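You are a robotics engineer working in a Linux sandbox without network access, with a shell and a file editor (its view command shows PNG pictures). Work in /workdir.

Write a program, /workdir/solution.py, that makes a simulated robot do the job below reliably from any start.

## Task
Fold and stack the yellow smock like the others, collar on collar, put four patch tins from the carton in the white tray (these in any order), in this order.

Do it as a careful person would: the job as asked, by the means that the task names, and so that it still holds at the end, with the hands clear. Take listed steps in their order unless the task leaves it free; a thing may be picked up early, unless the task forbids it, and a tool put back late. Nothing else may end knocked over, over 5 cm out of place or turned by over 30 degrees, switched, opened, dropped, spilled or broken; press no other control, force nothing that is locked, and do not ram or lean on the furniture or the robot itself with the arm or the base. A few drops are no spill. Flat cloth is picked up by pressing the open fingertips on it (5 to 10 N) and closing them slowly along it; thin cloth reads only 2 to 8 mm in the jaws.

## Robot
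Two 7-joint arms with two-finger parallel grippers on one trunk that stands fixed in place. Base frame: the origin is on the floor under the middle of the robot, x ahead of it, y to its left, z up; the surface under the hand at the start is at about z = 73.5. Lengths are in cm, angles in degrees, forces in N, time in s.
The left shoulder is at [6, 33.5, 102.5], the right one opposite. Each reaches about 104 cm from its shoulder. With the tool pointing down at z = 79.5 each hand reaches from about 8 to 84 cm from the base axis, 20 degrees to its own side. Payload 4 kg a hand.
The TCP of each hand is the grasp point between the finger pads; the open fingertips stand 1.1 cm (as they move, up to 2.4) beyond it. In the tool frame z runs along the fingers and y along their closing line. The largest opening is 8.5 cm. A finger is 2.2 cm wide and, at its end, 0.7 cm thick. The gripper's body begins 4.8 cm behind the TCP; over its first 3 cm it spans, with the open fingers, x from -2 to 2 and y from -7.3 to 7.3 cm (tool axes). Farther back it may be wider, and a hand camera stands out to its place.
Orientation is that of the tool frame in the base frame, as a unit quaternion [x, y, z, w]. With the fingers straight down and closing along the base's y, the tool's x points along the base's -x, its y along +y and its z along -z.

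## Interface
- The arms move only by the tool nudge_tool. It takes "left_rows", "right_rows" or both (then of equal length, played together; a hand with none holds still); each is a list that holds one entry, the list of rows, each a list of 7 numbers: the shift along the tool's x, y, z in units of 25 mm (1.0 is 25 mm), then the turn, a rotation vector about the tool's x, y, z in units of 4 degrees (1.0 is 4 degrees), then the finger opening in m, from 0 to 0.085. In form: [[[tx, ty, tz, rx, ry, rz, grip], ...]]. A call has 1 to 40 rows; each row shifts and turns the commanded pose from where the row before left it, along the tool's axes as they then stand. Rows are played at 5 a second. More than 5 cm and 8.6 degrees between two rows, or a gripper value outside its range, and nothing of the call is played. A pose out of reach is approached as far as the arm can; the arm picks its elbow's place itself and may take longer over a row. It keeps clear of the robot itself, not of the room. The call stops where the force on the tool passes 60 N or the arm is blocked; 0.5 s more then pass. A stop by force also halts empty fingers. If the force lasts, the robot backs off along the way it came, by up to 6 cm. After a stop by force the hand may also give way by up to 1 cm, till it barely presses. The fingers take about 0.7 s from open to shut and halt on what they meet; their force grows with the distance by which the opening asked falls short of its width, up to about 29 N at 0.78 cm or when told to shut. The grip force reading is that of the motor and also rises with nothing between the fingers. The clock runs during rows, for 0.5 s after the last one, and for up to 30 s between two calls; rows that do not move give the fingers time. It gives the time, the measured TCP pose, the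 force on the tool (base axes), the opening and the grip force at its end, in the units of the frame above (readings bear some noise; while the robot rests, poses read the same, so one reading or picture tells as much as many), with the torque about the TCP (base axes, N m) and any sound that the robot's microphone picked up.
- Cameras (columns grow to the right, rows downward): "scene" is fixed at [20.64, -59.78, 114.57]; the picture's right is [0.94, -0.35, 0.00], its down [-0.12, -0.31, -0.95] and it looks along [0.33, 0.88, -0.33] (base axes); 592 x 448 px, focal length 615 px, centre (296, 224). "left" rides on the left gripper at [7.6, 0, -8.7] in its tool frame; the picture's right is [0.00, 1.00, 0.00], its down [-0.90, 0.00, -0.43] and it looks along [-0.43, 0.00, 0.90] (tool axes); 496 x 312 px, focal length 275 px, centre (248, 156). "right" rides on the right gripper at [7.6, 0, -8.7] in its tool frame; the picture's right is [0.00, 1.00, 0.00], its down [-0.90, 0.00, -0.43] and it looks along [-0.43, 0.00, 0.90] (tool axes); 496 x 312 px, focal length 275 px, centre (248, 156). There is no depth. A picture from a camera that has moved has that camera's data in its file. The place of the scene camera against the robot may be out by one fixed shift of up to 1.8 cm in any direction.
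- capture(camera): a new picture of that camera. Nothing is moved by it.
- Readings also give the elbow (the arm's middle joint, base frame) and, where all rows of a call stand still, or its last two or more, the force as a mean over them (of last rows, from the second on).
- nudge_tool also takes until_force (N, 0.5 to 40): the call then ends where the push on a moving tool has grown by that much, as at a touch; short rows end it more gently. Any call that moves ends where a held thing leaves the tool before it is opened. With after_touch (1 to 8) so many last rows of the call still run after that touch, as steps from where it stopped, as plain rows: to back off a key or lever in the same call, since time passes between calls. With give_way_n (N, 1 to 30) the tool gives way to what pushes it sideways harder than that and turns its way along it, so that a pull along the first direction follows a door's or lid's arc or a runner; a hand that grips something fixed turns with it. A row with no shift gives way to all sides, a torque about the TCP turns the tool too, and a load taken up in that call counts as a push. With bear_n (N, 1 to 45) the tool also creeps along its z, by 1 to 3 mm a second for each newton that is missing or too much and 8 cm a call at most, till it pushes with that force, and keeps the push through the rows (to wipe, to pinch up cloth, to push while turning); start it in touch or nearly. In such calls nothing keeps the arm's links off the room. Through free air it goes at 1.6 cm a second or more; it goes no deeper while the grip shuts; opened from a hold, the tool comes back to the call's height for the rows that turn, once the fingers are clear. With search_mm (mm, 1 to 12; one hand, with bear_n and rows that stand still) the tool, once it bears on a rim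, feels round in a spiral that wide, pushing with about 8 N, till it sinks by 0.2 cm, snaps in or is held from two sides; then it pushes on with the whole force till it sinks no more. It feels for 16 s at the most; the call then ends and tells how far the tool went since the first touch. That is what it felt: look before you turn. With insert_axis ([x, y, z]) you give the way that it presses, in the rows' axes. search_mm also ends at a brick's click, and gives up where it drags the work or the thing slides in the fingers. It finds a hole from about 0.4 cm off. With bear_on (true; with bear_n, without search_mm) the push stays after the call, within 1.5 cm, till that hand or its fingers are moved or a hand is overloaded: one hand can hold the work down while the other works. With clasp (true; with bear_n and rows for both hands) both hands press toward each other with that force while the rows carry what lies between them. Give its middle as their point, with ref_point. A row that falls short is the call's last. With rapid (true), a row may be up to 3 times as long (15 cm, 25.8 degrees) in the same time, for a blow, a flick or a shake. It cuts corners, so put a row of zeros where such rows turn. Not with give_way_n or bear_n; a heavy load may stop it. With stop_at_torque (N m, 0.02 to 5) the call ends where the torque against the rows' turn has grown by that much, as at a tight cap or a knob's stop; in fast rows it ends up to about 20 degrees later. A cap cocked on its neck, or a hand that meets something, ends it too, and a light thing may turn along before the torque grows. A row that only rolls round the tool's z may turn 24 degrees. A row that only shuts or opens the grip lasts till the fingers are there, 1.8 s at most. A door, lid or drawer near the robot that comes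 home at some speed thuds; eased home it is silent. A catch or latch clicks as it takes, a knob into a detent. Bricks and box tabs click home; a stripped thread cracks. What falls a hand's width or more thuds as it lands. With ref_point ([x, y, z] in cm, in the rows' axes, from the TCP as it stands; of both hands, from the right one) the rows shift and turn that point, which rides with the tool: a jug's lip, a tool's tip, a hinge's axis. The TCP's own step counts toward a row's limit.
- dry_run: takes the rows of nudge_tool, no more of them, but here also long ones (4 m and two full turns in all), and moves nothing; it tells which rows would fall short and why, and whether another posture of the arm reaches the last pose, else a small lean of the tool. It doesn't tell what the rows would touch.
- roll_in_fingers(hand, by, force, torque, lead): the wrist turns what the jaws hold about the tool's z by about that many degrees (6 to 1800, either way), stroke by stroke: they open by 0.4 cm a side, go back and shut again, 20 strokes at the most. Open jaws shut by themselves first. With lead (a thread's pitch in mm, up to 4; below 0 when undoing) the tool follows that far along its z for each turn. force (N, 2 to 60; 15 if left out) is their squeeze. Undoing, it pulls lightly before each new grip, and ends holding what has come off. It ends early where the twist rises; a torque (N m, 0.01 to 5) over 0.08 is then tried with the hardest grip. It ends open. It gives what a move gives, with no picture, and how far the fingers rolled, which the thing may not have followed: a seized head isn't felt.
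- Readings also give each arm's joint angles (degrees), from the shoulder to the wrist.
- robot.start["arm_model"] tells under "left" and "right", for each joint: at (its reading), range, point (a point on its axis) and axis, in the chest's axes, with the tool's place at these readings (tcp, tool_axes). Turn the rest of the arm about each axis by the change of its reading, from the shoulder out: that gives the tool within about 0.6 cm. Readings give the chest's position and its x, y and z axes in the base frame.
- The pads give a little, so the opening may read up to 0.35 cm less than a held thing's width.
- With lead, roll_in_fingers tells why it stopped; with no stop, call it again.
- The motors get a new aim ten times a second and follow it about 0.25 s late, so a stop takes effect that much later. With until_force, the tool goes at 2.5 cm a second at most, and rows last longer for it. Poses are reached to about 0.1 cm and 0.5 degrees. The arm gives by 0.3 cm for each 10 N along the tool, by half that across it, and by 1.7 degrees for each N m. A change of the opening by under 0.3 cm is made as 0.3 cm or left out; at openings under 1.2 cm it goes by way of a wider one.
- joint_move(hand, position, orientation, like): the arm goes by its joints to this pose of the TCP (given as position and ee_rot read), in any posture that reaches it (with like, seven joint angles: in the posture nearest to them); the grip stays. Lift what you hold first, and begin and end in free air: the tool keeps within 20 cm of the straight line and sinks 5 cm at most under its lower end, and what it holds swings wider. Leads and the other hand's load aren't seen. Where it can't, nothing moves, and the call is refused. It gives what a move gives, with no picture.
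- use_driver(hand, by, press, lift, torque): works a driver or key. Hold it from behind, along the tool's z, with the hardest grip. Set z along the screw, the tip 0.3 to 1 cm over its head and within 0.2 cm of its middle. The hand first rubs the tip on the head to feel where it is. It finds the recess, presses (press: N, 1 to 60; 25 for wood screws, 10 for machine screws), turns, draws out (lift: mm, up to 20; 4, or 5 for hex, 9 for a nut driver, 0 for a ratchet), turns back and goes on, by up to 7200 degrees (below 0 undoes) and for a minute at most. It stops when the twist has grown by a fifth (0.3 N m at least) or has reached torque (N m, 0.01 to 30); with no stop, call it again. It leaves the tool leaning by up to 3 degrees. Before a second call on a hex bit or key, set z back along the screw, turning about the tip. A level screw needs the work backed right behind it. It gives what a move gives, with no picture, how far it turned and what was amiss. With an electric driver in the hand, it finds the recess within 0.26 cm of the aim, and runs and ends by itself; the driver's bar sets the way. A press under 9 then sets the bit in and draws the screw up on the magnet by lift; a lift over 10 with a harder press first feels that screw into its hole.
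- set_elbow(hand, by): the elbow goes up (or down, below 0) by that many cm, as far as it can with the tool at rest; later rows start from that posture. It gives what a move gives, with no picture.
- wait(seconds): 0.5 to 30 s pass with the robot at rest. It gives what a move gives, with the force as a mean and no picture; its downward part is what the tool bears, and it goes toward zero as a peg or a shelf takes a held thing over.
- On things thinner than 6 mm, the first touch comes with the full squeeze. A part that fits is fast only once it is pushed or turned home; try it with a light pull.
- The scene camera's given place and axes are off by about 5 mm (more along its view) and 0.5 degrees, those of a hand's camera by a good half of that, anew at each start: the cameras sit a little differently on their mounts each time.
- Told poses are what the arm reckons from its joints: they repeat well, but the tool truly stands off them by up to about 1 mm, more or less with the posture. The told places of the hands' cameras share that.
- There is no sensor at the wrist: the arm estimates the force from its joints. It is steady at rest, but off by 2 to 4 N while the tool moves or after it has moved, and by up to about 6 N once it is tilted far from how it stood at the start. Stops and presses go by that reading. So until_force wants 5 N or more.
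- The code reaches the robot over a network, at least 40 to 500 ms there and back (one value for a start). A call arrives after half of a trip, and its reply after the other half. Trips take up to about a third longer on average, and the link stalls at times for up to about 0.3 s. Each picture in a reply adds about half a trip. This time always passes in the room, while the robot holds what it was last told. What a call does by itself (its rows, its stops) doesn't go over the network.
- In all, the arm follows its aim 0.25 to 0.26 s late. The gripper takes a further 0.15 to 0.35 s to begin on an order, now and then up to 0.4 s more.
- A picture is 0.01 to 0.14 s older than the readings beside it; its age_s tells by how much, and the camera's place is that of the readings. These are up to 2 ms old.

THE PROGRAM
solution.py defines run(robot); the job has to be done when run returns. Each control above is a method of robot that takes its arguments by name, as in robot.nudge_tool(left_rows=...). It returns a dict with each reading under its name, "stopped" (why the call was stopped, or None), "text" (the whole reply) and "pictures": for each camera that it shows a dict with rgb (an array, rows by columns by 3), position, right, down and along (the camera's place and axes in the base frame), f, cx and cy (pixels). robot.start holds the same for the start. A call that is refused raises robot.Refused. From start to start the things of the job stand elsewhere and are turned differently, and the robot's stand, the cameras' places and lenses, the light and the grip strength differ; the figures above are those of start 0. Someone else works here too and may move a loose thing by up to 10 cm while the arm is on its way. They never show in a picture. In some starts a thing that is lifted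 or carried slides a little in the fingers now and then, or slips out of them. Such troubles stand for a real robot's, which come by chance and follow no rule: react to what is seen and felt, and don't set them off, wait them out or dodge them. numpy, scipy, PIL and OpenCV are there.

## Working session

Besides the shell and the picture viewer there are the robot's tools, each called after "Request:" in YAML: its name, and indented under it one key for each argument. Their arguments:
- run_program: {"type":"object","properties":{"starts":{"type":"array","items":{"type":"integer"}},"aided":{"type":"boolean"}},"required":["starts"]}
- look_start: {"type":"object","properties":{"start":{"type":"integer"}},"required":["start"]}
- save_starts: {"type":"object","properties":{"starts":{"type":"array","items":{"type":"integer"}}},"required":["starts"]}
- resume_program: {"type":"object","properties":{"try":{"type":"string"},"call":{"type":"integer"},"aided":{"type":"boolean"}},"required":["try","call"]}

Start 0 reads:
clock: 0.0
left_position: [52.93, 53.46, 100.54]
left_ee_rot: [0.0, 1.0, 0.0, 0.0]
left_contact_force: [0.0, 0.0, 0.0]
left_torque: [0.0, 0.0, 0.0]
left_opening: 8.51
left_finger_force: 0.0
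left_joint angles: [0.2, 33.0, 42.2, 75.7, -21.9, 79.4, -138.7]
left_elbow: [29.3, 33.6, 137.5]
right_position: [37.61, 0.92, 101.55]
right_ee_rot: [0.0, 1.0, 0.0, 0.0]
right_contact_force: [0.0, 0.0, 0.0]
right_torque: [0.0, 0.0, 0.0]
right_opening: 8.51
right_finger_force: 0.0
right_joint angles: [46.4, 22.6, -0.6, 83.7, 0.2, 73.7, 132.9]
right_elbow: [17.5, -21.6, 141.31]
chest position: [0.02, 0.01, 102.48]
chest axes: [[1.0, -0.0002, 0.0], [0.0002, 1.0, 0.0], [0.0, 0.0, 1.0]]
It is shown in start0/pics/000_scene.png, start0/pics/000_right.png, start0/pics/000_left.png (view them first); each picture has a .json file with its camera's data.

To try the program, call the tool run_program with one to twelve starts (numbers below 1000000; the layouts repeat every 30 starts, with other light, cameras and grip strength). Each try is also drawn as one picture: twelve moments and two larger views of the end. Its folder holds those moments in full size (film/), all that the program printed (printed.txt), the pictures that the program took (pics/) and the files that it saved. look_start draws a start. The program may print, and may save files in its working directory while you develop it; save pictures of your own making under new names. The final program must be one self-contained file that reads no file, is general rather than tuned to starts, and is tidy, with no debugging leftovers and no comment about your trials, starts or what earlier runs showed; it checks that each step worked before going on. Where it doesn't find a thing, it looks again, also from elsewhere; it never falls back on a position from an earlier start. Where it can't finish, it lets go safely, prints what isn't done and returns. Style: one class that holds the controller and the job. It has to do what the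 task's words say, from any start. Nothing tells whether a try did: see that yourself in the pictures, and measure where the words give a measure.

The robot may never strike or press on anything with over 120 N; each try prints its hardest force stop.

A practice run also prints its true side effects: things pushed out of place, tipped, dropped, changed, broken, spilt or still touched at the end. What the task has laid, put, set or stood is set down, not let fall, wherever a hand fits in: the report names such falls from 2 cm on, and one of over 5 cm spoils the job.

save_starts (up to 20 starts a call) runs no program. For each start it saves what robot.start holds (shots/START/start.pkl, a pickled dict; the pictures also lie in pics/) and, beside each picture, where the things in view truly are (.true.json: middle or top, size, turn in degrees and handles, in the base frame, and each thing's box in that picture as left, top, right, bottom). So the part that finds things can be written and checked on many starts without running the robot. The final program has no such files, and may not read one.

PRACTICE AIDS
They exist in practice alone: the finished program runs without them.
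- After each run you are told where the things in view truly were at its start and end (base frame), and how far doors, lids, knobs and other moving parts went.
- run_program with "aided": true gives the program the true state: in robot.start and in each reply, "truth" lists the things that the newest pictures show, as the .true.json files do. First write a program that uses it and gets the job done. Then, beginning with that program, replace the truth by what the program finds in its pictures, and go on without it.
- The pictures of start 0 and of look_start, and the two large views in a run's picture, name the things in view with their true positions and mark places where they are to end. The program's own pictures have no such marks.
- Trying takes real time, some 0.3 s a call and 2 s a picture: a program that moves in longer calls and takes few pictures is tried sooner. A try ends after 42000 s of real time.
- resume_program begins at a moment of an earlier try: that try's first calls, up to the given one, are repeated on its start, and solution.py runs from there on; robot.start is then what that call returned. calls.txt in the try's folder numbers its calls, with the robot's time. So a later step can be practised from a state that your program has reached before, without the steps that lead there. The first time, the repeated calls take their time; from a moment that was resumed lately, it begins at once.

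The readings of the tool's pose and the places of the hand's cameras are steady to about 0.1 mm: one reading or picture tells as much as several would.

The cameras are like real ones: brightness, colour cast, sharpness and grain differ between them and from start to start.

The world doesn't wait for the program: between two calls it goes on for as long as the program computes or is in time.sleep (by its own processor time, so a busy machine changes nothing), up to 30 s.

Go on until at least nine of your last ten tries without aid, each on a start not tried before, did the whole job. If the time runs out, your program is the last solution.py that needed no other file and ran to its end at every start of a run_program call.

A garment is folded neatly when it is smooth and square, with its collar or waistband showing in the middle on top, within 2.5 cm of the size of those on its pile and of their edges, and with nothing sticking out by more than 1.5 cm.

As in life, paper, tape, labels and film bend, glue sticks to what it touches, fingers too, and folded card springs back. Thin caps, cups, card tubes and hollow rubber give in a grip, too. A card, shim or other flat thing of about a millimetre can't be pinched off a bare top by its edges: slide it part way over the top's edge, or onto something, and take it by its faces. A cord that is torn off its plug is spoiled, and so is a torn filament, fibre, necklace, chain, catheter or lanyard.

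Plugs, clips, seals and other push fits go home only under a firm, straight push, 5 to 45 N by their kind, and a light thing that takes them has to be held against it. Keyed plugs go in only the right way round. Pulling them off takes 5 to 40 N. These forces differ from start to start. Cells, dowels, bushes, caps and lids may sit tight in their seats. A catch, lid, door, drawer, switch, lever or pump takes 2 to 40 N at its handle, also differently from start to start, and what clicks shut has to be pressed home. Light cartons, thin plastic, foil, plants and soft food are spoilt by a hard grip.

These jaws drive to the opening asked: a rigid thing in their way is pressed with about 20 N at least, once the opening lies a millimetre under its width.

```bash
cd /workdir; ls -laR . | head -50; cat start0/pics/*.json; nproc; free -g; python3 -V; pip list 2>/dev/null
```

```text
.:
total 16
drwxr-xr-x  4 agent agent 4096 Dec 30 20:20 .
drwxr-xr-x 22 root  root  4096 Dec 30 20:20 ..
drwxr-xr-x  2 agent agent 4096 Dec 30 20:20 pics
drwxr-xr-x  3 agent agent 4096 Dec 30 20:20 start0

./pics:
total 8
drwxr-xr-x 2 agent agent 4096 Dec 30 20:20 .
drwxr-xr-x 4 agent agent 4096 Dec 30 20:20 ..

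./start0:
total 12
drwxr-xr-x 3 agent agent 4096 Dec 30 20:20 .
drwxr-xr-x 4 agent agent 4096 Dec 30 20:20 ..
drwxr-xr-x 2 agent agent 4096 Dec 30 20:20 pics

./start0/pics:
total 724
drwxr-xr-x 2 agent agent   4096 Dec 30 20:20 .
drwxr-xr-x 3 agent agent   4096 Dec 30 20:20 ..
-rw-r--r-- 1 agent agent    193 Jan  1  1970 000_left.json
-rw-r--r-- 1 agent agent 195067 Jan  1  1970 000_left.png
-rw-r--r-- 1 agent agent    192 Jan  1  1970 000_right.json
-rw-r--r-- 1 agent agent 191343 Jan  1  1970 000_right.png
-rw-r--r-- 1 agent agent    196 Jan  1  1970 000_scene.json
-rw-r--r-- 1 agent agent 331035 Jan  1  1970 000_scene.png
{"position": [45.33, 53.35, 109.16], "right": [0.0011, 1.0, -0.0011], "down": [0.903, -0.0005, 0.4296], "along": [0.4296, -0.0015, -0.903], "f": 274.9, "cx": 248.0, "cy": 156.0, "age_s": 0.032}{"position": [29.95, 0.96, 110.23], "right": [0.0005, 1.0, 0.0003], "down": [0.9029, -0.0006, 0.4299], "along": [0.4299, 0.0001, -0.9029], "f": 274.9, "cx": 248.0, "cy": 156.0, "age_s": 0.042}{"position": [20.64, -59.78, 114.57], "right": [0.9352, -0.3541, 0.0], "down": [-0.1156, -0.3053, -0.9452], "along": [0.3347, 0.884, -0.3264], "f": 615.4, "cx": 296.0, "cy": 224.0, "age_s": 0.092}2
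               total        used        free      shared  buff/cache   available
Mem:               3           0           3           0           0           3
Swap:              0           0           0
Python 3.13.15
```

View /workdir/start0/pics/000_scene.png

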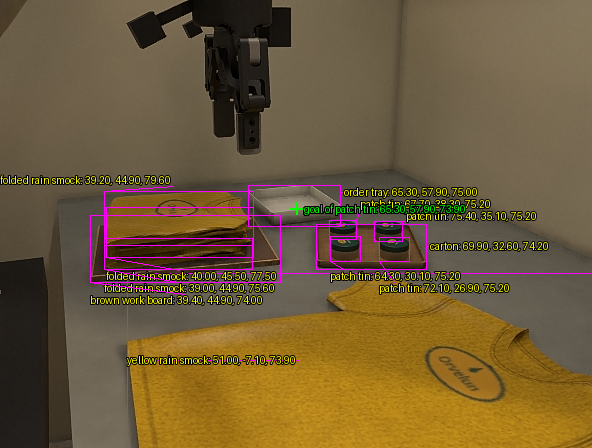

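View /workdir/start0/pics/000_right.png

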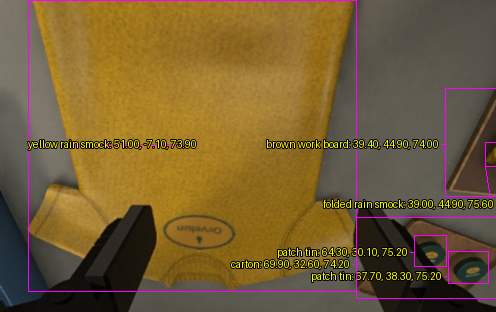

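View /workdir/start0/pics/000_left.png

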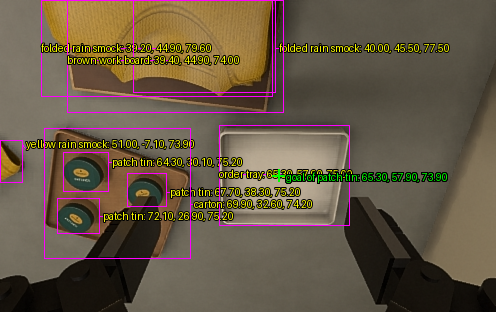

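Request:
save_starts:
  starts: [0,1,2,3,4,5,6,7,8,9,10,11,12,13,14,15,16,17,18,19]

```text
shots/0: start.pkl, pics/000_scene.true.json, pics/000_right.true.json, pics/000_left.true.json
shots/1: start.pkl, pics/000_scene.true.json, pics/000_right.true.json, pics/000_left.true.json
shots/2: start.pkl, pics/000_scene.true.json, pics/000_right.true.json, pics/000_left.true.json
shots/3: start.pkl, pics/000_scene.true.json, pics/000_right.true.json, pics/000_left.true.json
shots/4: start.pkl, pics/000_scene.true.json, pics/000_right.true.json, pics/000_left.true.json
shots/5: start.pkl, pics/000_scene.true.json, pics/000_right.true.json, pics/000_left.true.json
shots/6: start.pkl, pics/000_scene.true.json, pics/000_right.true.json, pics/000_left.true.json
shots/7: start.pkl, pics/000_scene.true.json, pics/000_right.true.json, pics/000_left.true.json
shots/8: start.pkl, pics/000_scene.true.json, pics/000_right.true.json, pics/000_left.true.json
shots/9: start.pkl, pics/000_scene.true.json, pics/000_right.true.json, pics/000_left.true.json
shots/10: start.pkl, pics/000_scene.true.json, pics/000_right.true.json, pics/000_left.true.json
shots/11: start.pkl, pics/000_scene.true.json, pics/000_right.true.json, pics/000_left.true.json
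shots/12: start.pkl, pics/000_scene.true.json, pics/000_right.true.json, pics/000_left.true.json
shots/13: start.pkl, pics/000_scene.true.json, pics/000_right.true.json, pics/000_left.true.json
shots/14: start.pkl, pics/000_scene.true.json, pics/000_right.true.json, pics/000_left.true.json
shots/15: start.pkl, pics/000_scene.true.json, pics/000_right.true.json, pics/000_left.true.json
shots/16: start.pkl, pics/000_scene.true.json, pics/000_right.true.json, pics/000_left.true.json
shots/17: start.pkl, pics/000_scene.true.json, pics/000_right.true.json, pics/000_left.true.json
shots/18: start.pkl, pics/000_scene.true.json, pics/000_right.true.json, pics/000_left.true.json
shots/19: start.pkl, pics/000_scene.true.json, pics/000_right.true.json, pics/000_left.true.json
```

Request:
look_start:
  start: 1

```text
clock: 0.0
left_position: [45.05, 30.43, 103.17]
left_ee_rot: [0.0, 1.0, 0.0, 0.001]
left_contact_force: [0.0, 0.0, 0.0]
left_torque: [0.0, 0.0, 0.0]
left_opening: 8.53
left_finger_force: 0.0
left_joint angles: [-44.8, 28.5, -73.6, 93.5, 27.8, 79.1, 147.7]
left_elbow: [19.21, 47.5, 139.68]
right_position: [45.74, -4.66, 99.08]
right_ee_rot: [0.001, 1.0, 0.0, 0.001]
right_contact_force: [0.0, 0.0, 0.0]
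right_torque: [0.0, 0.0, 0.0]
right_opening: 8.53
right_finger_force: 0.1
right_joint angles: [22.1, 28.6, -21.2, 81.1, 10.5, 72.2, 135.7]
right_elbow: [24.69, -26.0, 139.49]
chest position: [0.01, 0.0, 102.48]
chest axes: [[1.0, -0.0002, 0.0], [0.0002, 1.0, 0.0], [0.0, 0.0, 1.0]]
pictures: runs/002_start1/pics/000_scene.png, runs/002_start1/pics/000_right.png, runs/002_start1/pics/000_left.png
```

```bash
cd /workdir; cat shots/0/pics/*.true.json; echo; python3 -c "
import pickle
d=pickle.load(open('shots/0/start.pkl','rb'))
for k,v in d.items():
    if k=='pictures':
        for c,p in v.items(): print(c,{a:(b if a!='rgb' else b.shape) for a,b in p.items()})
    else: print(k,repr(v))
"; python3 -c "import cv2,scipy,numpy,PIL;print(cv2.__version__,scipy.__version__,numpy.__version__)"; python3 -c "import matplotlib"
```

```text
{"time_s": 0.0, "things": [{"name": "yellow rain smock", "centre": [51.0, -7.1, 73.9], "corners": [[64.9, 19.4, 74.5], [26.1, 12.6, 74.2], [24.1, -23.1, 74.7], [61.8, -34.9, 74.5]], "top_z": 75.6, "own_corners": [[26.1, 12.6, 74.2], [24.1, -23.1, 74.7], [61.8, -34.9, 74.5], [64.9, 19.4, 74.5]], "lies_open": 1.0, "neck": [73.3, -8.3, 73.7], "box": [0, 140, 22, 182]}, {"name": "patch tin", "centre": [75.4, 35.1, 75.2], "size": [5.0, 5.0, 2.6], "yaw": 61.0, "tilt": 0, "foot_top_z": [73.9, 76.5]}, {"name": "white tray", "top": [65.3, 57.9, 73.9], "size": [16.2, 14.2], "yaw": -90.0}, {"name": "patch tin", "centre": [64.3, 30.1, 75.2], "size": [5.0, 5.0, 2.6], "yaw": 84.0, "tilt": 0, "foot_top_z": [73.9, 76.5], "box": [63, 152, 108, 191]}, {"name": "patch tin", "centre": [72.1, 26.9, 75.2], "size": [5.0, 5.0, 2.6], "yaw": 38.0, "tilt": 0, "foot_top_z": [73.9, 76.5], "box": [57, 198, 99, 233]}, {"name": "patch tin", "centre": [67.7, 38.3, 75.2], "size":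 [5.0, 5.0, 2.6], "yaw": 107.0, "tilt": 0, "foot_top_z": [73.9, 76.5], "box": [127, 173, 166, 206]}, {"name": "folded rain smock", "centre": [39.2, 44.9, 79.6], "size": [22.9, 25.7, 2.0], "yaw": -97.0, "tilt": 0, "foot_top_z": [78.6, 80.6], "box": [41, 0, 272, 96]}, {"name": "folded rain smock", "centre": [40.0, 45.5, 77.5], "size": [22.9, 25.7, 2.0], "yaw": -96.0, "tilt": 0, "foot_top_z": [76.3, 78.8], "box": [133, 0, 275, 92]}, {"name": "order tray", "centre": [65.3, 57.9, 75.0], "size": [17.0, 15.0, 3.0], "yaw": -90.0, "tilt": 0, "foot_top_z": [73.5, 76.5], "box": [219, 125, 349, 225]}, {"name": "folded rain smock", "centre": [39.0, 44.9, 75.6], "size": [22.9, 25.7, 2.0], "yaw": -98.0, "tilt": 0, "foot_top_z": [74.6, 76.6]}, {"name": "brown work board", "centre": [39.4, 44.9, 74.0], "size": [25.0, 30.0, 1.1], "yaw": -97.0, "tilt": 0, "foot_top_z": [73.5, 74.6], "box": [67, 0, 283, 112]}, {"name": "carton", "centre": [69.9, 32.6, 74.2], "size": [19.0, 18.0, 1.4], "yaw": 68.0, "tilt": 0, "foot_top_z": [73.5, 74.9], "box": [44, 128, 190, 258]}]}{"time_s": 0.0, "things": [{"name": "yellow rain smock", "centre": [51.0, -7.1, 73.9], "corners": [[64.9, 19.4, 74.5], [26.1, 12.6, 74.2], [24.1, -23.1, 74.7], [61.8, -34.9, 74.5]], "top_z": 75.6, "own_corners": [[26.1, 12.6, 74.2], [24.1, -23.1, 74.7], [61.8, -34.9, 74.5], [64.9, 19.4, 74.5]], "lies_open": 1.0, "neck": [73.3, -8.3, 73.7], "box": [28, 0, 356, 291]}, {"name": "patch tin", "centre": [75.4, 35.1, 75.2], "size": [5.0, 5.0, 2.6], "yaw": 61.0, "tilt": 0, "foot_top_z": [73.9, 76.5]}, {"name": "white tray", "top": [65.3, 57.9, 73.9], "size": [16.2, 14.2], "yaw": -90.0}, {"name": "patch tin", "centre": [64.3, 30.1, 75.2], "size": [5.0, 5.0, 2.6], "yaw": 84.0, "tilt": 0, "foot_top_z": [73.9, 76.5], "box": [414, 235, 446, 266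]}, {"name": "patch tin", "centre": [72.1, 26.9, 75.2], "size": [5.0, 5.0, 2.6], "yaw": 38.0, "tilt": 0, "foot_top_z": [73.9, 76.5]}, {"name": "patch tin", "centre": [67.7, 38.3, 75.2], "size": [5.0, 5.0, 2.6], "yaw": 107.0, "tilt": 0, "foot_top_z": [73.9, 76.5], "box": [448, 251, 488, 283]}, {"name": "folded rain smock", "centre": [39.2, 44.9, 79.6], "size": [22.9, 25.7, 2.0], "yaw": -97.0, "tilt": 0, "foot_top_z": [78.6, 80.6]}, {"name": "folded rain smock", "centre": [40.0, 45.5, 77.5], "size": [22.9, 25.7, 2.0], "yaw": -96.0, "tilt": 0, "foot_top_z": [76.3, 78.8]}, {"name": "order tray", "centre": [65.3, 57.9, 75.0], "size": [17.0, 15.0, 3.0], "yaw": -90.0, "tilt": 0, "foot_top_z": [73.5, 76.5]}, {"name": "folded rain smock", "centre": [39.0, 44.9, 75.6], "size": [22.9, 25.7, 2.0], "yaw": -98.0, "tilt": 0, "foot_top_z": [74.6, 76.6], "box": [485, 142, 496, 166]}, {"name": "brown work board", "centre": [39.4, 44.9, 74.0], "size": [25.0, 30.0, 1.1], "yaw": -97.0, "tilt": 0, "foot_top_z": [73.5, 74.6], "box": [445, 88, 496, 196]}, {"name": "carton", "centre": [69.9, 32.6, 74.2], "size": [19.0, 18.0, 1.4], "yaw": 68.0, "tilt": 0, "foot_top_z": [73.5, 74.9], "box": [356, 217, 496, 298]}]}{"time_s": 0.0, "things": [{"name": "yellow rain smock", "centre": [51.0, -7.1, 73.9], "corners": [[64.9, 19.4, 74.5], [26.1, 12.6, 74.2], [24.1, -23.1, 74.7], [61.8, -34.9, 74.5]], "top_z": 75.6, "own_corners": [[26.1, 12.6, 74.2], [24.1, -23.1, 74.7], [61.8, -34.9, 74.5], [64.9, 19.4, 74.5]], "lies_open": 1.0, "neck": [73.3, -8.3, 73.7], "box": [127, 273, 592, 448]}, {"name": "patch tin", "centre": [75.4, 35.1, 75.2], "size": [5.0, 5.0, 2.6], "yaw": 61.0, "tilt": 0, "foot_top_z": [73.9, 76.5], "box": [374, 221, 402, 241]}, {"name": "white tray", "top": [65.3, 57.9, 73.9], "size": [16.2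, 14.2], "yaw": -90.0}, {"name": "patch tin", "centre": [64.3, 30.1, 75.2], "size": [5.0, 5.0, 2.6], "yaw": 84.0, "tilt": 0, "foot_top_z": [73.9, 76.5], "box": [330, 236, 360, 261]}, {"name": "patch tin", "centre": [72.1, 26.9, 75.2], "size": [5.0, 5.0, 2.6], "yaw": 38.0, "tilt": 0, "foot_top_z": [73.9, 76.5], "box": [379, 237, 409, 261]}, {"name": "patch tin", "centre": [67.7, 38.3, 75.2], "size": [5.0, 5.0, 2.6], "yaw": 107.0, "tilt": 0, "foot_top_z": [73.9, 76.5], "box": [329, 220, 356, 239]}, {"name": "folded rain smock", "centre": [39.2, 44.9, 79.6], "size": [22.9, 25.7, 2.0], "yaw": -97.0, "tilt": 0, "foot_top_z": [78.6, 80.6], "box": [104, 191, 253, 245]}, {"name": "folded rain smock", "centre": [40.0, 45.5, 77.5], "size": [22.9, 25.7, 2.0], "yaw": -96.0, "tilt": 0, "foot_top_z": [76.3, 78.8], "box": [106, 207, 253, 257]}, {"name": "order tray", "centre": [65.3, 57.9, 75.0], "size": [17.0, 15.0, 3.0], "yaw": -90.0, "tilt": 0, "foot_top_z": [73.5, 76.5], "box": [248, 185, 340, 226]}, {"name": "folded rain smock", "centre": [39.0, 44.9, 75.6], "size": [22.9, 25.7, 2.0], "yaw": -98.0, "tilt": 0, "foot_top_z": [74.6, 76.6], "box": [104, 238, 252, 269]}, {"name": "brown work board", "centre": [39.4, 44.9, 74.0], "size": [25.0, 30.0, 1.1], "yaw": -97.0, "tilt": 0, "foot_top_z": [73.5, 74.6], "box": [90, 215, 280, 282]}, {"name": "carton", "centre": [69.9, 32.6, 74.2], "size": [19.0, 18.0, 1.4], "yaw": 68.0, "tilt": 0, "foot_top_z": [73.5, 74.9], "box": [316, 224, 426, 269]}]}
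stopped None
text 'clock: 0.0\nleft_position: [52.93, 53.46, 100.54]\nleft_ee_rot: [0.0, 1.0, 0.0, 0.0]\nleft_contact_force: [0.0, 0.0, 0.0]\nleft_torque: [0.0, 0.0, 0.0]\nleft_opening: 8.51\nleft_finger_force: 0.0\nleft_joint angles: [0.2, 33.0, 42.2, 75.7, -21.9, 79.4, -138.7]\nleft_elbow: [29.3, 33.6, 137.5]\nright_position: [37.61, 0.92, 101.55]\nright_ee_rot: [0.0, 1.0, 0.0, 0.0]\nright_contact_force: [0.0, 0.0, 0.0]\nright_torque: [0.0, 0.0, 0.0]\nright_opening: 8.51\nright_finger_force: 0.0\nright_joint angles: [46.4, 22.6, -0.6, 83.7, 0.2, 73.7, 132.9]\nright_elbow: [17.5, -21.6, 141.31]\nchest position: [0.02, 0.01, 102.48]\nchest axes: [[1.0, -0.0002, 0.0], [0.0002, 1.0, 0.0], [0.0, 0.0, 1.0]]'
clock 0.0
left_position [52.93, 53.46, 100.54]
left_ee_rot [0.0, 1.0, 0.0, 0.0]
left_contact_force [0.0, 0.0, 0.0]
left_torque [0.0, 0.0, 0.0]
left_opening 8.51
left_finger_force 0.0
left_joint angles [0.2, 33.0, 42.2, 75.7, -21.9, 79.4, -138.7]
left_elbow [29.3, 33.6, 137.5]
right_position [37.61, 0.92, 101.55]
right_ee_rot [0.0, 1.0, 0.0, 0.0]
right_contact_force [0.0, 0.0, 0.0]
right_torque [0.0, 0.0, 0.0]
right_opening 8.51
right_finger_force 0.0
right_joint angles [46.4, 22.6, -0.6, 83.7, 0.2, 73.7, 132.9]
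right_elbow [17.5, -21.6, 141.31]
chest position [0.02, 0.01, 102.48]
chest axes [[1.0, -0.0002, 0.0], [0.0002, 1.0, 0.0], [0.0, 0.0, 1.0]]
scene {'position': array([ 20.64, -59.78, 114.57]), 'right': array([ 0.9352, -0.3541,  0.    ]), 'down': array([-0.1156, -0.3053, -0.9452]), 'along': array([ 0.3347,  0.884 , -0.3264]), 'f': 615.4, 'cx': 296.0, 'cy': 224.0, 'age_s': 0.092, 'rgb': (448, 592, 3)}
right {'position': array([ 29.95,   0.96, 110.23]), 'right': array([5.e-04, 1.e+00, 3.e-04]), 'down': array([ 9.029e-01, -6.000e-04,  4.299e-01]), 'along': array([ 4.299e-01,  1.000e-04, -9.029e-01]), 'f': 274.9, 'cx': 248.0, 'cy': 156.0, 'age_s': 0.042, 'rgb': (312, 496, 3)}
left {'position': array([ 45.33,  53.35, 109.16]), 'right': array([ 0.0011,  1.    , -0.0011]), 'down': array([ 9.030e-01, -5.000e-04,  4.296e-01]), 'along': array([ 0.4296, -0.0015, -0.903 ]), 'f': 274.9, 'cx': 248.0, 'cy': 156.0, 'age_s': 0.032, 'rgb': (312, 496, 3)}
arm_model {'left': {'at': [0.21, 33.04, 42.17, 75.71, -21.9, 79.39, -138.73], 'range': [[-175.0, 175.0], [-126.0, 126.0], [-175.0, 175.0], [2.0, 145.0], [-175.0, 175.0], [-117.0, 117.0], [-175.0, 175.0]], 'point': [[6.0, 33.0, -12.84], [6.0, 33.54, 0.0], [17.48, 34.13, 17.64], [29.3, 33.62, 35.04], [45.06, 46.65, 30.95], [52.9, 53.5, 29.0], [52.91, 53.47, 12.25]], 'axis': [[0.0, 0.0, -1.0], [0.0037, 1.0, 0.0], [0.5452, -0.002, 0.8383], [-0.56, 0.7432, 0.3661], [0.739, 0.6479, -0.1847], [-0.6593, 0.7519, -0.0005], [-0.0001, -0.0007, -1.0]], 'slides': [False, False, False, False, False, False, False], 'tcp': [52.91, 53.46, -1.95], 'tool_axes': [[-1.0, 0.0004, 0.0001], [0.0004, 1.0, -0.0007], [-0.0001, -0.0007, -1.0]]}, 'right': {'at': [46.45, 22.62, -0.59, 83.65, 0.24, 73.67, 132.94], 'range': [[-175.0, 175.0], [-126.0, 126.0], [-175.0, 175.0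], [2.0, 145.0], [-175.0, 175.0], [-117.0, 117.0], [-175.0, 175.0]], 'point': [[6.0, -33.0, -12.84], [6.39, -33.37, 0.0], [12.43, -27.95, 19.42], [17.54, -21.65, 38.84], [30.7, -6.56, 33.0], [37.61, 0.89, 30.04], [37.61, 0.92, 13.29]], 'axis': [[0.0, 0.0, 1.0], [-0.7248, 0.689, 0.0], [-0.265, -0.2787, -0.9231], [-0.7313, 0.6821, 0.004], [-0.6539, -0.7028, 0.2802], [-0.7321, 0.6812, 0.0], [-0.0007, -0.0007, 1.0]], 'slides': [False, False, False, False, False, False, False], 'tcp': [37.62, 0.93, -0.91], 'tool_axes': [[-1.0, -0.0001, -0.0006], [-0.0001, 1.0, 0.0007], [0.0007, 0.0007, -1.0]]}}
4.12.0 1.16.1 2.3.5Traceback (most recent call last):
  File "<string>", line 1, in <module>
    import matplotlib
ModuleNotFoundError: No module named 'matplotlib'
```

Request:
save_starts:
  starts: [20,21,22,23,24,25,26,27,28,29]

```text
shots/20: start.pkl, pics/000_scene.true.json, pics/000_right.true.json, pics/000_left.true.json
shots/21: start.pkl, pics/000_scene.true.json, pics/000_right.true.json, pics/000_left.true.json
shots/22: start.pkl, pics/000_scene.true.json, pics/000_right.true.json, pics/000_left.true.json
shots/23: start.pkl, pics/000_scene.true.json, pics/000_right.true.json, pics/000_left.true.json
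shots/24: start.pkl, pics/000_scene.true.json, pics/000_right.true.json, pics/000_left.true.json
shots/25: start.pkl, pics/000_scene.true.json, pics/000_right.true.json, pics/000_left.true.json
shots/26: start.pkl, pics/000_scene.true.json, pics/000_right.true.json, pics/000_left.true.json
shots/27: start.pkl, pics/000_scene.true.json, pics/000_right.true.json, pics/000_left.true.json
shots/28: start.pkl, pics/000_scene.true.json, pics/000_right.true.json, pics/000_left.true.json
shots/29: start.pkl, pics/000_scene.true.json, pics/000_right.true.json, pics/000_left.true.json
```

```bash
cd /workdir; mkdir -p dev view; cat > dev/summ.py <<'E'
import pickle,json,numpy as np,cv2
for s in range(30):
    d=pickle.load(open(f'shots/{s}/start.pkl','rb'))
    T=json.load(open(f'shots/{s}/pics/000_scene.true.json'))['things']
    print('---',s,'L',d['left_position'],d['left_ee_rot'],'R',d['right_position'],d['right_ee_rot'],'cam',d['pictures']['scene']['position'])
    for t in T:
        t=dict(t);t.pop('box',None);t.pop('own_corners',None);t.pop('tilt',None)
        if t['name'] in('white tray',):continue
        print('  ',*t.values())
for k in range(5):
    rows=[]
    for s in range(6*k,6*k+6):
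        d=pickle.load(open(f'shots/{s}/start.pkl','rb'))
        ims=[cv2.resize(d['pictures'][c]['rgb'],None,fx=260/d['pictures'][c]['rgb'].shape[0],fy=260/d['pictures'][c]['rgb'].shape[0],interpolation=cv2.INTER_AREA) for c in('scene','right','left')]
        r=np.hstack(ims).copy();cv2.putText(r,str(s),(5,20),0,0.7,(255,255,255),2);rows.append(r)
    cv2.imwrite(f'view/starts{k}.png',np.vstack(rows)[...,::-1])
E
python3 dev/summ.py | head -150
```

```text
--- 0 L [52.93, 53.46, 100.54] [0.0, 1.0, 0.0, 0.0] R [37.61, 0.92, 101.55] [0.0, 1.0, 0.0, 0.0] cam [ 20.64 -59.78 114.57]
   yellow rain smock [51.0, -7.1, 73.9] [[64.9, 19.4, 74.5], [26.1, 12.6, 74.2], [24.1, -23.1, 74.7], [61.8, -34.9, 74.5]] 75.6 1.0 [73.3, -8.3, 73.7]
   patch tin [75.4, 35.1, 75.2] [5.0, 5.0, 2.6] 61.0 [73.9, 76.5]
   patch tin [64.3, 30.1, 75.2] [5.0, 5.0, 2.6] 84.0 [73.9, 76.5]
   patch tin [72.1, 26.9, 75.2] [5.0, 5.0, 2.6] 38.0 [73.9, 76.5]
   patch tin [67.7, 38.3, 75.2] [5.0, 5.0, 2.6] 107.0 [73.9, 76.5]
   folded rain smock [39.2, 44.9, 79.6] [22.9, 25.7, 2.0] -97.0 [78.6, 80.6]
   folded rain smock [40.0, 45.5, 77.5] [22.9, 25.7, 2.0] -96.0 [76.3, 78.8]
   order tray [65.3, 57.9, 75.0] [17.0, 15.0, 3.0] -90.0 [73.5, 76.5]
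   folded rain smock [39.0, 44.9, 75.6] [22.9, 25.7, 2.0] -98.0 [74.6, 76.6]
   brown work board [39.4, 44.9, 74.0] [25.0, 30.0, 1.1] -97.0 [73.5, 74.6]
   carton [69.9, 32.6, 74.2] [19.0, 18.0, 1.4] 68.0 [73.5, 74.9]
--- 1 L [45.05, 30.43, 103.17] [0.0, 1.0, 0.0, 0.001] R [45.74, -4.66, 99.08] [0.001, 1.0, 0.0, 0.001] cam [  70.07 -102.32  123.33]
   yellow rain smock [51.0, -12.0, 73.9] [[64.3, -38.7, 74.5], [62.4, 15.6, 74.5], [24.5, 5.3, 74.2], [25.6, -30.4, 74.7]] 75.6 1.0 [73.4, -11.2, 73.7]
   patch tin [68.9, 29.4, 75.2] [5.0, 5.0, 2.6] -149.0 [73.9, 76.5]
   patch tin [71.9, 17.6, 75.2] [5.0, 5.0, 2.6] -80.0 [73.9, 76.5]
   patch tin [64.6, 21.7, 75.2] [5.0, 5.0, 2.6] -126.0 [73.9, 76.5]
   patch tin [76.2, 25.3, 75.2] [5.0, 5.0, 2.6] -103.0 [73.9, 76.5]
   folded rain smock [35.8, 30.1, 79.6] [22.9, 25.7, 2.0] -89.0 [78.6, 80.6]
   folded rain smock [36.0, 31.0, 77.5] [22.9, 25.7, 2.0] -89.0 [76.3, 78.8]
   folded rain smock [35.6, 30.0, 75.6] [22.9, 25.7, 2.0] -90.0 [74.6, 76.6]
   brown work board [36.0, 30.1, 74.0] [25.0, 30.0, 1.1] -90.0 [73.5, 74.6]
   carton [70.4, 23.5, 74.2] [19.0, 18.0, 1.4] -119.0 [73.5, 74.9]
   order tray [74.0, 47.4, 75.0] [17.0, 15.0, 3.0] -89.0 [73.5, 76.5]
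--- 2 L [41.83, 34.76, 107.47] [-0.001, 1.0, 0.0, 0.001] R [37.65, -0.53, 103.34] [-0.001, 1.0, 0.0, 0.001] cam [ 74.33 -57.2  122.97]
   yellow rain smock [51.0, -2.0, 73.9] [[63.1, -29.3, 74.5], [63.5, 25.1, 74.5], [25.2, 16.3, 74.2], [24.9, -19.4, 74.7]] 75.6 1.0 [73.4, -2.2, 73.7]
   patch tin [74.3, 26.4, 75.2] [5.0, 5.0, 2.6] -49.0 [73.9, 76.5]
   patch tin [79.9, 32.7, 75.2] [5.0, 5.0, 2.6] -3.0 [73.9, 76.5]
   patch tin [73.3, 38.5, 75.2] [5.0, 5.0, 2.6] -26.0 [73.9, 76.5]
   patch tin [67.7, 32.3, 75.2] [5.0, 5.0, 2.6] -72.0 [73.9, 76.5]
   folded rain smock [36.2, 37.7, 79.6] [22.9, 25.7, 2.0] -86.0 [78.6, 80.6]
   folded rain smock [36.2, 39.0, 77.5] [22.9, 25.7, 2.0] -86.0 [76.3, 78.8]
   folded rain smock [36.0, 37.7, 75.6] [22.9, 25.7, 2.0] -87.0 [74.6, 76.6]
   brown work board [36.4, 37.8, 74.0] [25.0, 30.0, 1.1] -86.0 [73.5, 74.6]
--- 3 L [44.25, 31.53, 106.01] [0.001, 1.0, -0.001, 0.001] R [44.93, -10.05, 107.27] [0.001, 1.0, 0.0, 0.001] cam [  11.77 -100.43  119.7 ]
   yellow rain smock [49.2, -17.0, 73.9] [[75.6, -0.2, 74.7], [37.6, 10.6, 74.5], [36.0, -43.8, 74.5], [74.5, -35.9, 74.2]] 75.6 1.0 [26.8, -16.3, 73.7]
   patch tin [69.8, 25.7, 75.2] [5.0, 5.0, 2.6] -10.0 [73.9, 76.5]
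   patch tin [66.0, 18.2, 75.2] [5.0, 5.0, 2.6] -56.0 [73.9, 76.5]
   patch tin [73.9, 14.3, 75.2] [5.0, 5.0, 2.6] -33.0 [73.9, 76.5]
   patch tin [77.6, 21.8, 75.2] [5.0, 5.0, 2.6] 13.0 [73.9, 76.5]
   folded rain smock [38.1, 25.5, 79.6] [22.9, 25.7, 2.0] -89.0 [78.6, 80.6]
   folded rain smock [38.2, 26.6, 77.5] [22.9, 25.7, 2.0] -88.0 [76.3, 78.8]
   folded rain smock [37.8, 25.5, 75.6] [22.9, 25.7, 2.0] -90.0 [74.6, 76.6]
   brown work board [38.3, 25.6, 74.0] [25.0, 30.0, 1.1] -89.0 [73.5, 74.6]
   order tray [68.1, 46.0, 75.0] [17.0, 15.0, 3.0] -77.0 [73.5, 76.5]
   carton [71.8, 20.0, 74.2] [19.0, 18.0, 1.4] -26.0 [73.5, 74.9]
--- 4 L [49.69, 40.33, 102.54] [0.0, 1.0, 0.0, 0.0] R [45.9, -2.92, 97.72] [0.0, 1.0, 0.0, 0.0] cam [ 78.38 -63.44 119.9 ]
   yellow rain smock [49.2, -12.0, 73.9] [[74.8, -30.5, 74.2], [75.4, 5.2, 74.7], [37.2, 15.3, 74.5], [36.4, -39.0, 74.5]] 75.6 1.0 [26.8, -11.7, 73.7]
   patch tin [73.3, 15.8, 75.2] [5.0, 5.0, 2.6] 169.0 [73.9, 76.5]
   patch tin [69.2, 27.3, 75.2] [5.0, 5.0, 2.6] 146.0 [73.9, 76.5]
   patch tin [65.4, 19.8, 75.2] [5.0, 5.0, 2.6] -168.0 [73.9, 76.5]
   patch tin [77.1, 23.3, 75.2] [5.0, 5.0, 2.6] 123.0 [73.9, 76.5]
   folded rain smock [38.5, 32.9, 79.6] [22.9, 25.7, 2.0] -89.0 [78.6, 80.6]
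   folded rain smock [38.7, 33.9, 77.5] [22.9, 25.7, 2.0] -89.0 [76.3, 78.8]
   folded rain smock [38.3, 32.9, 75.6] [22.9, 25.7, 2.0] -90.0 [74.6, 76.6]
   brown work board [38.7, 33.0, 74.0] [25.0, 30.0, 1.1] -90.0 [73.5, 74.6]
   order tray [70.1, 51.1, 75.0] [17.0, 15.0, 3.0] -76.0 [73.5, 76.5]
   carton [71.3, 21.5, 74.2] [19.0, 18.0, 1.4] 153.0 [73.5, 74.9]
--- 5 L [45.41, 36.16, 103.36] [0.001, 1.0, 0.0, 0.0] R [45.8, -3.4, 98.13] [0.0, 1.0, 0.0, -0.001] cam [ 77.78 -70.28 104.22]
   yellow rain smock [49.2, -17.1, 73.9] [[76.5, -33.1, 74.2], [73.6, 2.6, 74.7], [34.6, 9.0, 74.5], [39.1, -45.2, 74.5]] 75.6 1.0 [26.8, -18.9, 73.7]
   patch tin [61.6, 20.1, 75.2] [5.0, 5.0, 2.6] 85.0 [73.9, 76.5]
   patch tin [72.6, 25.4, 75.2] [5.0, 5.0, 2.6] 62.0 [73.9, 76.5]
   patch tin [69.5, 17.1, 75.2] [5.0, 5.0, 2.6] 39.0 [73.9, 76.5]
   patch tin [64.8, 28.3, 75.2] [5.0, 5.0, 2.6] 108.0 [73.9, 76.5]
   folded rain smock [37.4, 27.3, 79.6] [22.9, 25.7, 2.0] -88.0 [78.6, 80.6]
   folded rain smock [37.4, 28.5, 77.5] [22.9, 25.7, 2.0] -87.0 [76.3, 78.8]
   folded rain smock [37.1, 27.3, 75.6] [22.9, 25.7, 2.0] -88.0 [74.6, 76.6]
   brown work board [37.6, 27.4, 74.0] [25.0, 30.0, 1.1] -88.0 [73.5, 74.6]
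   order tray [66.3, 47.3, 75.0] [17.0, 15.0, 3.0] -75.0 [73.5, 76.5]
   carton [67.1, 22.7, 74.2] [19.0, 18.0, 1.4] 69.0 [73.5, 74.9]
--- 6 L [43.57, 32.54, 107.73] [-0.001, 1.0, 0.0, 0.001] R [37.5, -3.09, 102.57] [0.001, 1.0, 0.001, 0.0] cam [ 57.83 -72.87 112.46]
   yellow rain smock [49.2, -17.0, 73.9] [[75.2, -35.1, 74.2], [75.0, 0.7, 74.7], [36.7, 10.1, 74.5], [36.9, -44.3, 74.5]] 75.6 1.0 [26.8, -17.1, 73.7]
   patch tin [75.2, 18.4, 75.2] [5.0, 5.0, 2.6] -5.0 [73.9, 76.5]
   patch tin [74.9, 26.8, 75.2] [5.0, 5.0, 2.6] 41.0 [73.9, 76.5]
   patch tin [66.1, 26.5, 75.2] [5.0, 5.0, 2.6] 18.0 [73.9, 76.5]
   patch tin [66.4, 18.1, 75.2] [5.0, 5.0, 2.6] -28.0 [73.9, 76.5]
   folded rain smock [40.1, 25.1, 79.6] [22.9, 25.7, 2.0] -90.0 [78.6, 80.6]
   folded rain smock [40.3, 26.1, 77.5] [22.9, 25.7, 2.0] -89.0 [76.3, 78.8]
   folded rain smock [39.9, 25.1, 75.6] [22.9, 25.7, 2.0] -91.0 [74.6, 76.6]
   brown work board [40.3, 25.2, 74.0] [25.0, 30.0, 1.1] -90.0 [73.5, 74.6]
   carton [70.7, 22.5, 74.2] [19.0, 18.0, 1.4] 2.0 [73.5, 74.9]
--- 7 L [45.1, 30.36, 104.74] [-0.001, 1.0, 0.0, 0.0] R [53.26, -10.42, 97.52] [0.0, 1.0, -0.001, 0.0] cam [ 77.05 -68.06 126.07]
   yellow rain smock [51.0, -16.9, 73.9] [[65.1, -43.2, 74.5], [61.5, 11.0, 74.5], [23.9, -0.5, 74.2], [26.2, -36.2, 74.7]] 75.6 1.0 [73.3, -15.5, 73.7]
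   patch tin [78.1, 28.8, 75.2] [5.0, 5.0, 2.6] 66.0 [73.9, 76.5]
   patch tin [81.8, 21.3, 75.2] [5.0, 5.0, 2.6] 20.0 [73.9, 76.5]
   patch tin [70.2, 24.9, 75.2] [5.0, 5.0, 2.6] 43.0 [73.9, 76.5]
   patch tin [74.0, 17.4, 75.2] [5.0, 5.0, 2.6] -3.0 [73.9, 76.5]
   folded rain smock [38.2, 28.5, 79.6] [22.9, 25.7, 2.0] -84.0 [78.6, 80.6]
   folded rain smock [38.0, 29.7, 77.5] [22.9, 25.7, 2.0] -83.0 [76.3, 78.8]
   folded rain smock [37.9, 28.4, 75.6] [22.9, 25.7, 2.0] -85.0 [74.6, 76.6]
   brown work board [38.4, 28.5, 74.0] [25.0, 30.0, 1.1] -84.0 [73.5, 74.6]
   order tray [69.9, 47.6, 75.0] [17.0, 15.0, 3.0] -81.0 [73.5, 76.5]
   carton [76.0, 23.1, 74.2] [19.0, 18.0, 1.4] 27.0 [73.5, 74.9]
--- 8 L [48.97, 23.55, 100.03] [0.0, 1.0, 0.0, 0.0] R [44.41, -11.91, 105.98] [0.0, 1.0, 0.0, 0.0] cam [ 62.82 -74.86 120.78]
   yellow rain smock [49.2, -22.0, 73.9] [[75.2, -40.1, 74.2], [75.0, -4.3, 74.7], [36.7, 5.1, 74.5], [36.9, -49.2, 74.5]] 75.6 1.0 [26.8, -22.1, 73.7]
   patch tin [68.2, 17.4, 75.2] [5.0, 5.0, 2.6] 45.0 [73.9, 76.5]
   patch tin [72.2, 10.1, 75.2] [5.0, 5.0, 2.6] -1.0 [73.9, 76.5]
   patch tin [75.9, 21.6, 75.2] [5.0, 5.0, 2.6] 68.0 [73.9, 76.5]
   patch tin [79.9, 14.3, 75.2] [5.0, 5.0, 2.6] 22.0 [73.9, 76.5]
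   folded rain smock [38.3, 26.6, 79.6] [22.9, 25.7, 2.0] -80.0 [78.6, 80.6]
   folded rain smock [38.1, 27.6, 77.5] [22.9, 25.7, 2.0] -79.0 [76.3, 78.8]
   folded rain smock [38.1, 26.6, 75.6] [22.9, 25.7, 2.0] -81.0 [74.6, 76.6]
   brown work board [38.5, 26.7, 74.0] [25.0, 30.0, 1.1] -80.0 [73.5, 74.6]
   carton [74.0, 15.8, 74.2] [19.0, 18.0, 1.4] 29.0 [73.5, 74.9]
   order tray [69.7, 43.7, 75.0] [17.0, 15.0, 3.0] -87.0 [73.5, 76.5]
--- 9 L [49.68, 38.25, 105.54] [0.0, 1.0, 0.0, 0.0] R [37.38, -4.45, 103.48] [0.002, 1.0, 0.0, 0.0] cam [  60.01 -102.21  125.5 ]
   yellow rain smock [49.2, -12.0, 73.9] [[74.9, -30.4, 74.2], [75.3, 5.3, 74.7], [37.1, 15.3, 74.5], [36.5, -39.1, 74.5]] 75.6 1.0 [26.8, -11.8, 73.7]
   patch tin [75.0, 30.9, 75.2] [5.0, 5.0, 2.6] -64.0 [73.9, 76.5]
   patch tin [66.7, 29.4, 75.2] [5.0, 5.0, 2.6] -110.0 [73.9, 76.5]
   patch tin [76.6, 22.3, 75.2] [5.0, 5.0, 2.6] -41.0 [73.9, 76.5]
   patch tin [68.3, 20.8, 75.2] [5.0, 5.0, 2.6] -87.0 [73.9, 76.5]
   folded rain smock [39.2, 35.3, 79.6] [22.9, 25.7, 2.0] -86.0 [78.6, 80.6]
   folded rain smock [39.1, 36.6, 77.5] [22.9, 25.7, 2.0] -85.0 [76.3, 78.8]
   folded rain smock [38.9, 35.3, 75.6] [22.9, 25.7, 2.0] -87.0 [74.6, 76.6]
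   brown work board [39.4, 35.4, 74.0] [25.0, 30.0, 1.1] -86.0 [73.5, 74.6]
   order tray [67.1, 53.3, 75.0] [17.0, 15.0, 3.0] -113.0 [73.5, 76.5]
   carton [71.6, 25.8, 74.2] [19.0, 18.0, 1.4] -80.0 [73.5, 74.9]
--- 10 L [52.86, 33.67, 98.3] [0.0, 1.0, 0.0, 0.0] R [52.69, -13.24, 99.65] [0.0, 1.0, 0.001, 0.0] cam [ 97.47 -62.27 109.99]
   yellow rain smock [51.0, -16.9, 73.9] [[65.3, -43.1, 74.5], [61.3, 11.1, 74.5], [23.8, -0.8, 74.2], [26.4, -36.4, 74.7]] 75.6 1.0 [73.3, -15.3, 73.7]
   patch tin [65.3, 17.8, 75.2] [5.0, 5.0, 2.6] 75.0 [73.9, 76.5]
   patch tin [69.8, 25.3, 75.2] [5.0, 5.0, 2.6] 98.0 [73.9, 76.5]
   patch tin [77.0, 21.1, 75.2] [5.0, 5.0, 2.6] 52.0 [73.9, 76.5]
   patch tin [72.6, 13.5, 75.2] [5.0, 5.0, 2.6] 29.0 [73.9, 76.5]
   folded rain smock [37.6, 31.4, 79.6] [22.9, 25.7, 2.0] -94.0 [78.6, 80.6]
   folded rain smock [38.5, 32.0, 77.5] [22.9, 25.7, 2.0] -93.0 [76.3, 78.8]
   folded rain smock [37.4, 31.4, 75.6] [22.9, 25.7, 2.0] -95.0 [74.6, 76.6]
   brown work board [37.8, 31.4, 74.0] [25.0, 30.0, 1.1] -94.0 [73.5, 74.6]
   carton [71.2, 19.4, 74.2] [19.0, 18.0, 1.4] 59.0 [73.5, 74.9]
   order tray [70.2, 49.8, 75.0] [17.0, 15.0, 3.0] -101.0 [73.5, 76.5]
--- 11 L [56.6, 41.92, 97.06] [0.0, 1.0, 0.0, 0.0] R [45.58, -6.43, 97.78] [-0.001, 1.0, -0.001, 0.001] cam [ 72.71 -71.99 109.2 ]
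   yellow rain smock [49.2, -17.0, 73.9] [[75.5, -34.6, 74.2], [74.7, 1.2, 74.7], [36.1, 9.8, 74.5], [37.5, -44.5, 74.5]] 75.6 1.0 [26.8, -17.6, 73.7]
   patch tin [78.7, 19.0, 75.2] [5.0, 5.0, 2.6] 53.0 [73.9, 76.5]
   patch tin [74.3, 11.4, 75.2] [5.0, 5.0, 2.6] 30.0 [73.9, 76.5]
   patch tin [67.0, 15.6, 75.2] [5.0, 5.0, 2.6] 76.0 [73.9, 76.5]
   patch tin [71.4, 23.2, 75.2] [5.0, 5.0, 2.6] 99.0 [73.9, 76.5]
   order tray [70.9, 46.6, 75.0] [17.0, 15.0, 3.0] -99.0 [73.5, 76.5]
   folded rain smock [37.9, 27.9, 79.6] [22.9, 25.7, 2.0] -87.0 [78.6, 80.6]
   folded rain smock [37.8, 29.1, 77.5] [22.9, 25.7, 2.0] -86.0 [76.3, 78.8]
   folded rain smock [37.6, 27.9, 75.6] [22.9, 25.7, 2.0] -88.0 [74.6, 76.6]
   brown work board [38.1, 27.9, 74.0] [25.0, 30.0, 1.1] -87.0 [73.5, 74.6]
   carton [72.9, 17.3, 74.2] [19.0, 18.0, 1.4] 60.0 [73.5, 74.9]
--- 12 L [55.22, 29.74, 97.07] [-0.001, 1.0, -0.001, 0.0] R [44.63, -11.05, 106.87] [0.0, 1.0, 0.0, 0.0] cam [  88.62 -104.88  124.29]
   yellow rain smock [51.0, -22.0, 73.9] [[63.4, -49.1, 74.5], [63.3, 5.2, 74.5], [25.0, -3.9, 74.2], [25.1, -39.7, 74.7]] 75.6 1.0 [73.4, -21.9, 73.7]
   patch tin [71.3, 22.2, 75.2] [5.0, 5.0, 2.6] 81.0 [73.9, 76.5]
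   patch tin [76.9, 16.0, 75.2] [5.0, 5.0, 2.6] 35.0 [73.9, 76.5]
   patch tin [70.3, 10.1, 75.2] [5.0, 5.0, 2.6] 12.0 [73.9, 76.5]
   patch tin [64.7, 16.4, 75.2] [5.0, 5.0, 2.6] 58.0 [73.9, 76.5]
   folded rain smock [38.0, 22.5, 79.6] [22.9, 25.7, 2.0] -98.0 [78.6, 80.6]
   folded rain smock [38.8, 23.0, 77.5] [22.9, 25.7, 2.0] -98.0 [76.3, 78.8]
   folded rain smock [37.7, 22.5, 75.6] [22.9, 25.7, 2.0] -99.0 [74.6, 76.6]Traceback (most recent call last):
  File "/workdir/dev/summ.py", line 9, in <module>
    print('  ',*t.values())
    ~~~~~^^^^^^^^^^^^^^^^^^
BrokenPipeError: [Errno 32] Broken pipe
```

```bash
cd /workdir; python3 dev/summ.py > dev/summ.txt; python3 - <<'E'
import json,numpy as np,pickle
for s in range(30):
    T={}
    for c in('scene','left','right'):
        for t in json.load(open(f'shots/{s}/pics/000_{c}.true.json'))['things']:
            T[(t['name'],tuple(t.get('centre',t.get('top'))))]=t
    T=list(T.values())
    g=lambda n:[t for t in T if t['name']==n]
    sm=g('yellow rain smock')[0]
    v=np.array(sm['neck'])-sm['centre']
    f=lambda n:[(t['centre'][:2],t['yaw']) for t in g(n)][:1]
    d=pickle.load(open(f'shots/{s}/start.pkl','rb'))
    print(s,sm['centre'][:2],round(np.degrees(np.arctan2(v[1],v[0]))),'pile',len(g('folded rain smock')),f('folded rain smock'),'cart',f('carton'),len(g('patch tin')),'tray',f('order tray'),set(t['name'] for t in T)-{'yellow rain smock','folded rain smock','carton','patch tin','order tray','white tray','brown work board'})
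E
```

```text
0 [51.0, -7.1] -3 pile 3 [([39.2, 44.9], -97.0)] cart [([69.9, 32.6], 68.0)] 4 tray [([65.3, 57.9], -90.0)] set()
1 [51.0, -12.0] 2 pile 3 [([35.8, 30.1], -89.0)] cart [([70.4, 23.5], -119.0)] 4 tray [([74.0, 47.4], -89.0)] set()
2 [51.0, -2.0] -1 pile 3 [([36.2, 37.7], -86.0)] cart [] 4 tray [] set()
3 [49.2, -17.0] 178 pile 3 [([38.1, 25.5], -89.0)] cart [([71.8, 20.0], -26.0)] 4 tray [([68.1, 46.0], -77.0)] set()
4 [49.2, -12.0] 179 pile 3 [([38.5, 32.9], -89.0)] cart [([71.3, 21.5], 153.0)] 4 tray [([70.1, 51.1], -76.0)] set()
5 [49.2, -17.1] -175 pile 3 [([37.4, 27.3], -88.0)] cart [([67.1, 22.7], 69.0)] 4 tray [([66.3, 47.3], -75.0)] set()
6 [49.2, -17.0] -180 pile 3 [([40.1, 25.1], -90.0)] cart [([70.7, 22.5], 2.0)] 4 tray [] set()
7 [51.0, -16.9] 4 pile 3 [([38.2, 28.5], -84.0)] cart [([76.0, 23.1], 27.0)] 4 tray [([69.9, 47.6], -81.0)] set()
8 [49.2, -22.0] -180 pile 3 [([38.3, 26.6], -80.0)] cart [([74.0, 15.8], 29.0)] 4 tray [([69.7, 43.7], -87.0)] set()
9 [49.2, -12.0] 179 pile 3 [([39.2, 35.3], -86.0)] cart [([71.6, 25.8], -80.0)] 4 tray [([67.1, 53.3], -113.0)] set()
10 [51.0, -16.9] 4 pile 3 [([37.6, 31.4], -94.0)] cart [([71.2, 19.4], 59.0)] 4 tray [([70.2, 49.8], -101.0)] set()
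11 [49.2, -17.0] -178 pile 3 [([37.9, 27.9], -87.0)] cart [([72.9, 17.3], 60.0)] 4 tray [([70.9, 46.6], -99.0)] set()
12 [51.0, -22.0] 0 pile 3 [([38.0, 22.5], -98.0)] cart [([70.8, 16.2], 42.0)] 4 tray [([71.1, 40.5], -82.0)] set()
13 [51.0, -2.0] -1 pile 3 [([39.1, 35.6], -91.0)] cart [([73.5, 36.3], 104.0)] 4 tray [([58.5, 60.9], -92.0)] set()
14 [49.2, -17.0] -179 pile 3 [([36.0, 26.3], -92.0)] cart [([65.4, 20.7], -159.0)] 4 tray [([68.5, 49.2], -98.0)] set()
15 [51.0, -7.0] 1 pile 3 [([36.9, 38.9], -97.0)] cart [([74.1, 28.1], -27.0)] 4 tray [([67.9, 54.8], -103.0)] set()
16 [51.0, -7.0] 3 pile 3 [([37.7, 38.2], -85.0)] cart [([75.9, 30.4], -141.0)] 4 tray [([65.9, 57.6], -101.0)] set()
17 [51.0, -11.9] 4 pile 3 [([37.9, 38.6], -94.0)] cart [([71.8, 22.8], -81.0)] 4 tray [([66.1, 48.7], -76.0)] set()
18 [51.0, -21.9] 4 pile 3 [([39.6, 20.4], -85.0)] cart [([72.6, 17.8], 5.0)] 4 tray [([68.1, 42.9], -74.0)] set()
19 [49.2, -12.1] -177 pile 3 [([38.2, 33.8], -97.0)] cart [([68.6, 22.2], -88.0)] 4 tray [([71.3, 48.3], -69.0)] set()
20 [51.0, -7.1] -4 pile 3 [([37.9, 42.1], -100.0)] cart [([73.3, 28.9], -111.0)] 4 tray [([69.1, 55.7], -86.0)] set()
21 [49.2, -17.0] 180 pile 3 [([37.9, 28.6], -86.0)] cart [([74.0, 16.0], -128.0)] 4 tray [([69.3, 45.2], -54.0)] set()
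22 [49.2, -12.0] 179 pile 3 [([38.7, 31.3], -82.0)] cart [([71.9, 20.1], -7.0)] 4 tray [([72.9, 55.2], -63.0)] set()
23 [49.2, -17.0] -179 pile 3 [([38.4, 31.9], -90.0)] cart [([72.6, 22.8], 35.0)] 4 tray [([68.8, 50.0], -54.0)] set()
24 [54.2, -2.0] 178 pile 3 [([42.3, 41.0], -95.0)] cart [([71.1, 30.0], -175.0)] 4 tray [([70.3, 59.2], -93.0)] set()
25 [51.0, -12.0] -1 pile 3 [([37.0, 25.8], -83.0)] cart [([74.0, 24.1], -108.0)] 4 tray [([64.5, 50.3], -100.0)] set()
26 [51.0, -12.0] 0 pile 3 [([37.5, 25.6], -94.0)] cart [([72.3, 24.9], 168.0)] 4 tray [([63.4, 55.1], -78.0)] set()
27 [49.2, -12.0] -179 pile 3 [([39.6, 38.7], -88.0)] cart [([70.8, 26.6], 23.0)] 4 tray [([68.3, 53.0], -103.0)] set()
28 [49.2, -12.0] 179 pile 3 [([37.8, 36.1], -98.0)] cart [([72.8, 28.0], -161.0)] 4 tray [([73.2, 54.3], -121.0)] set()
29 [49.2, -12.0] 178 pile 3 [([37.2, 39.2], -90.0)] cart [([71.9, 28.0], -106.0)] 4 tray [([72.8, 52.6], -108.0)] set()
```

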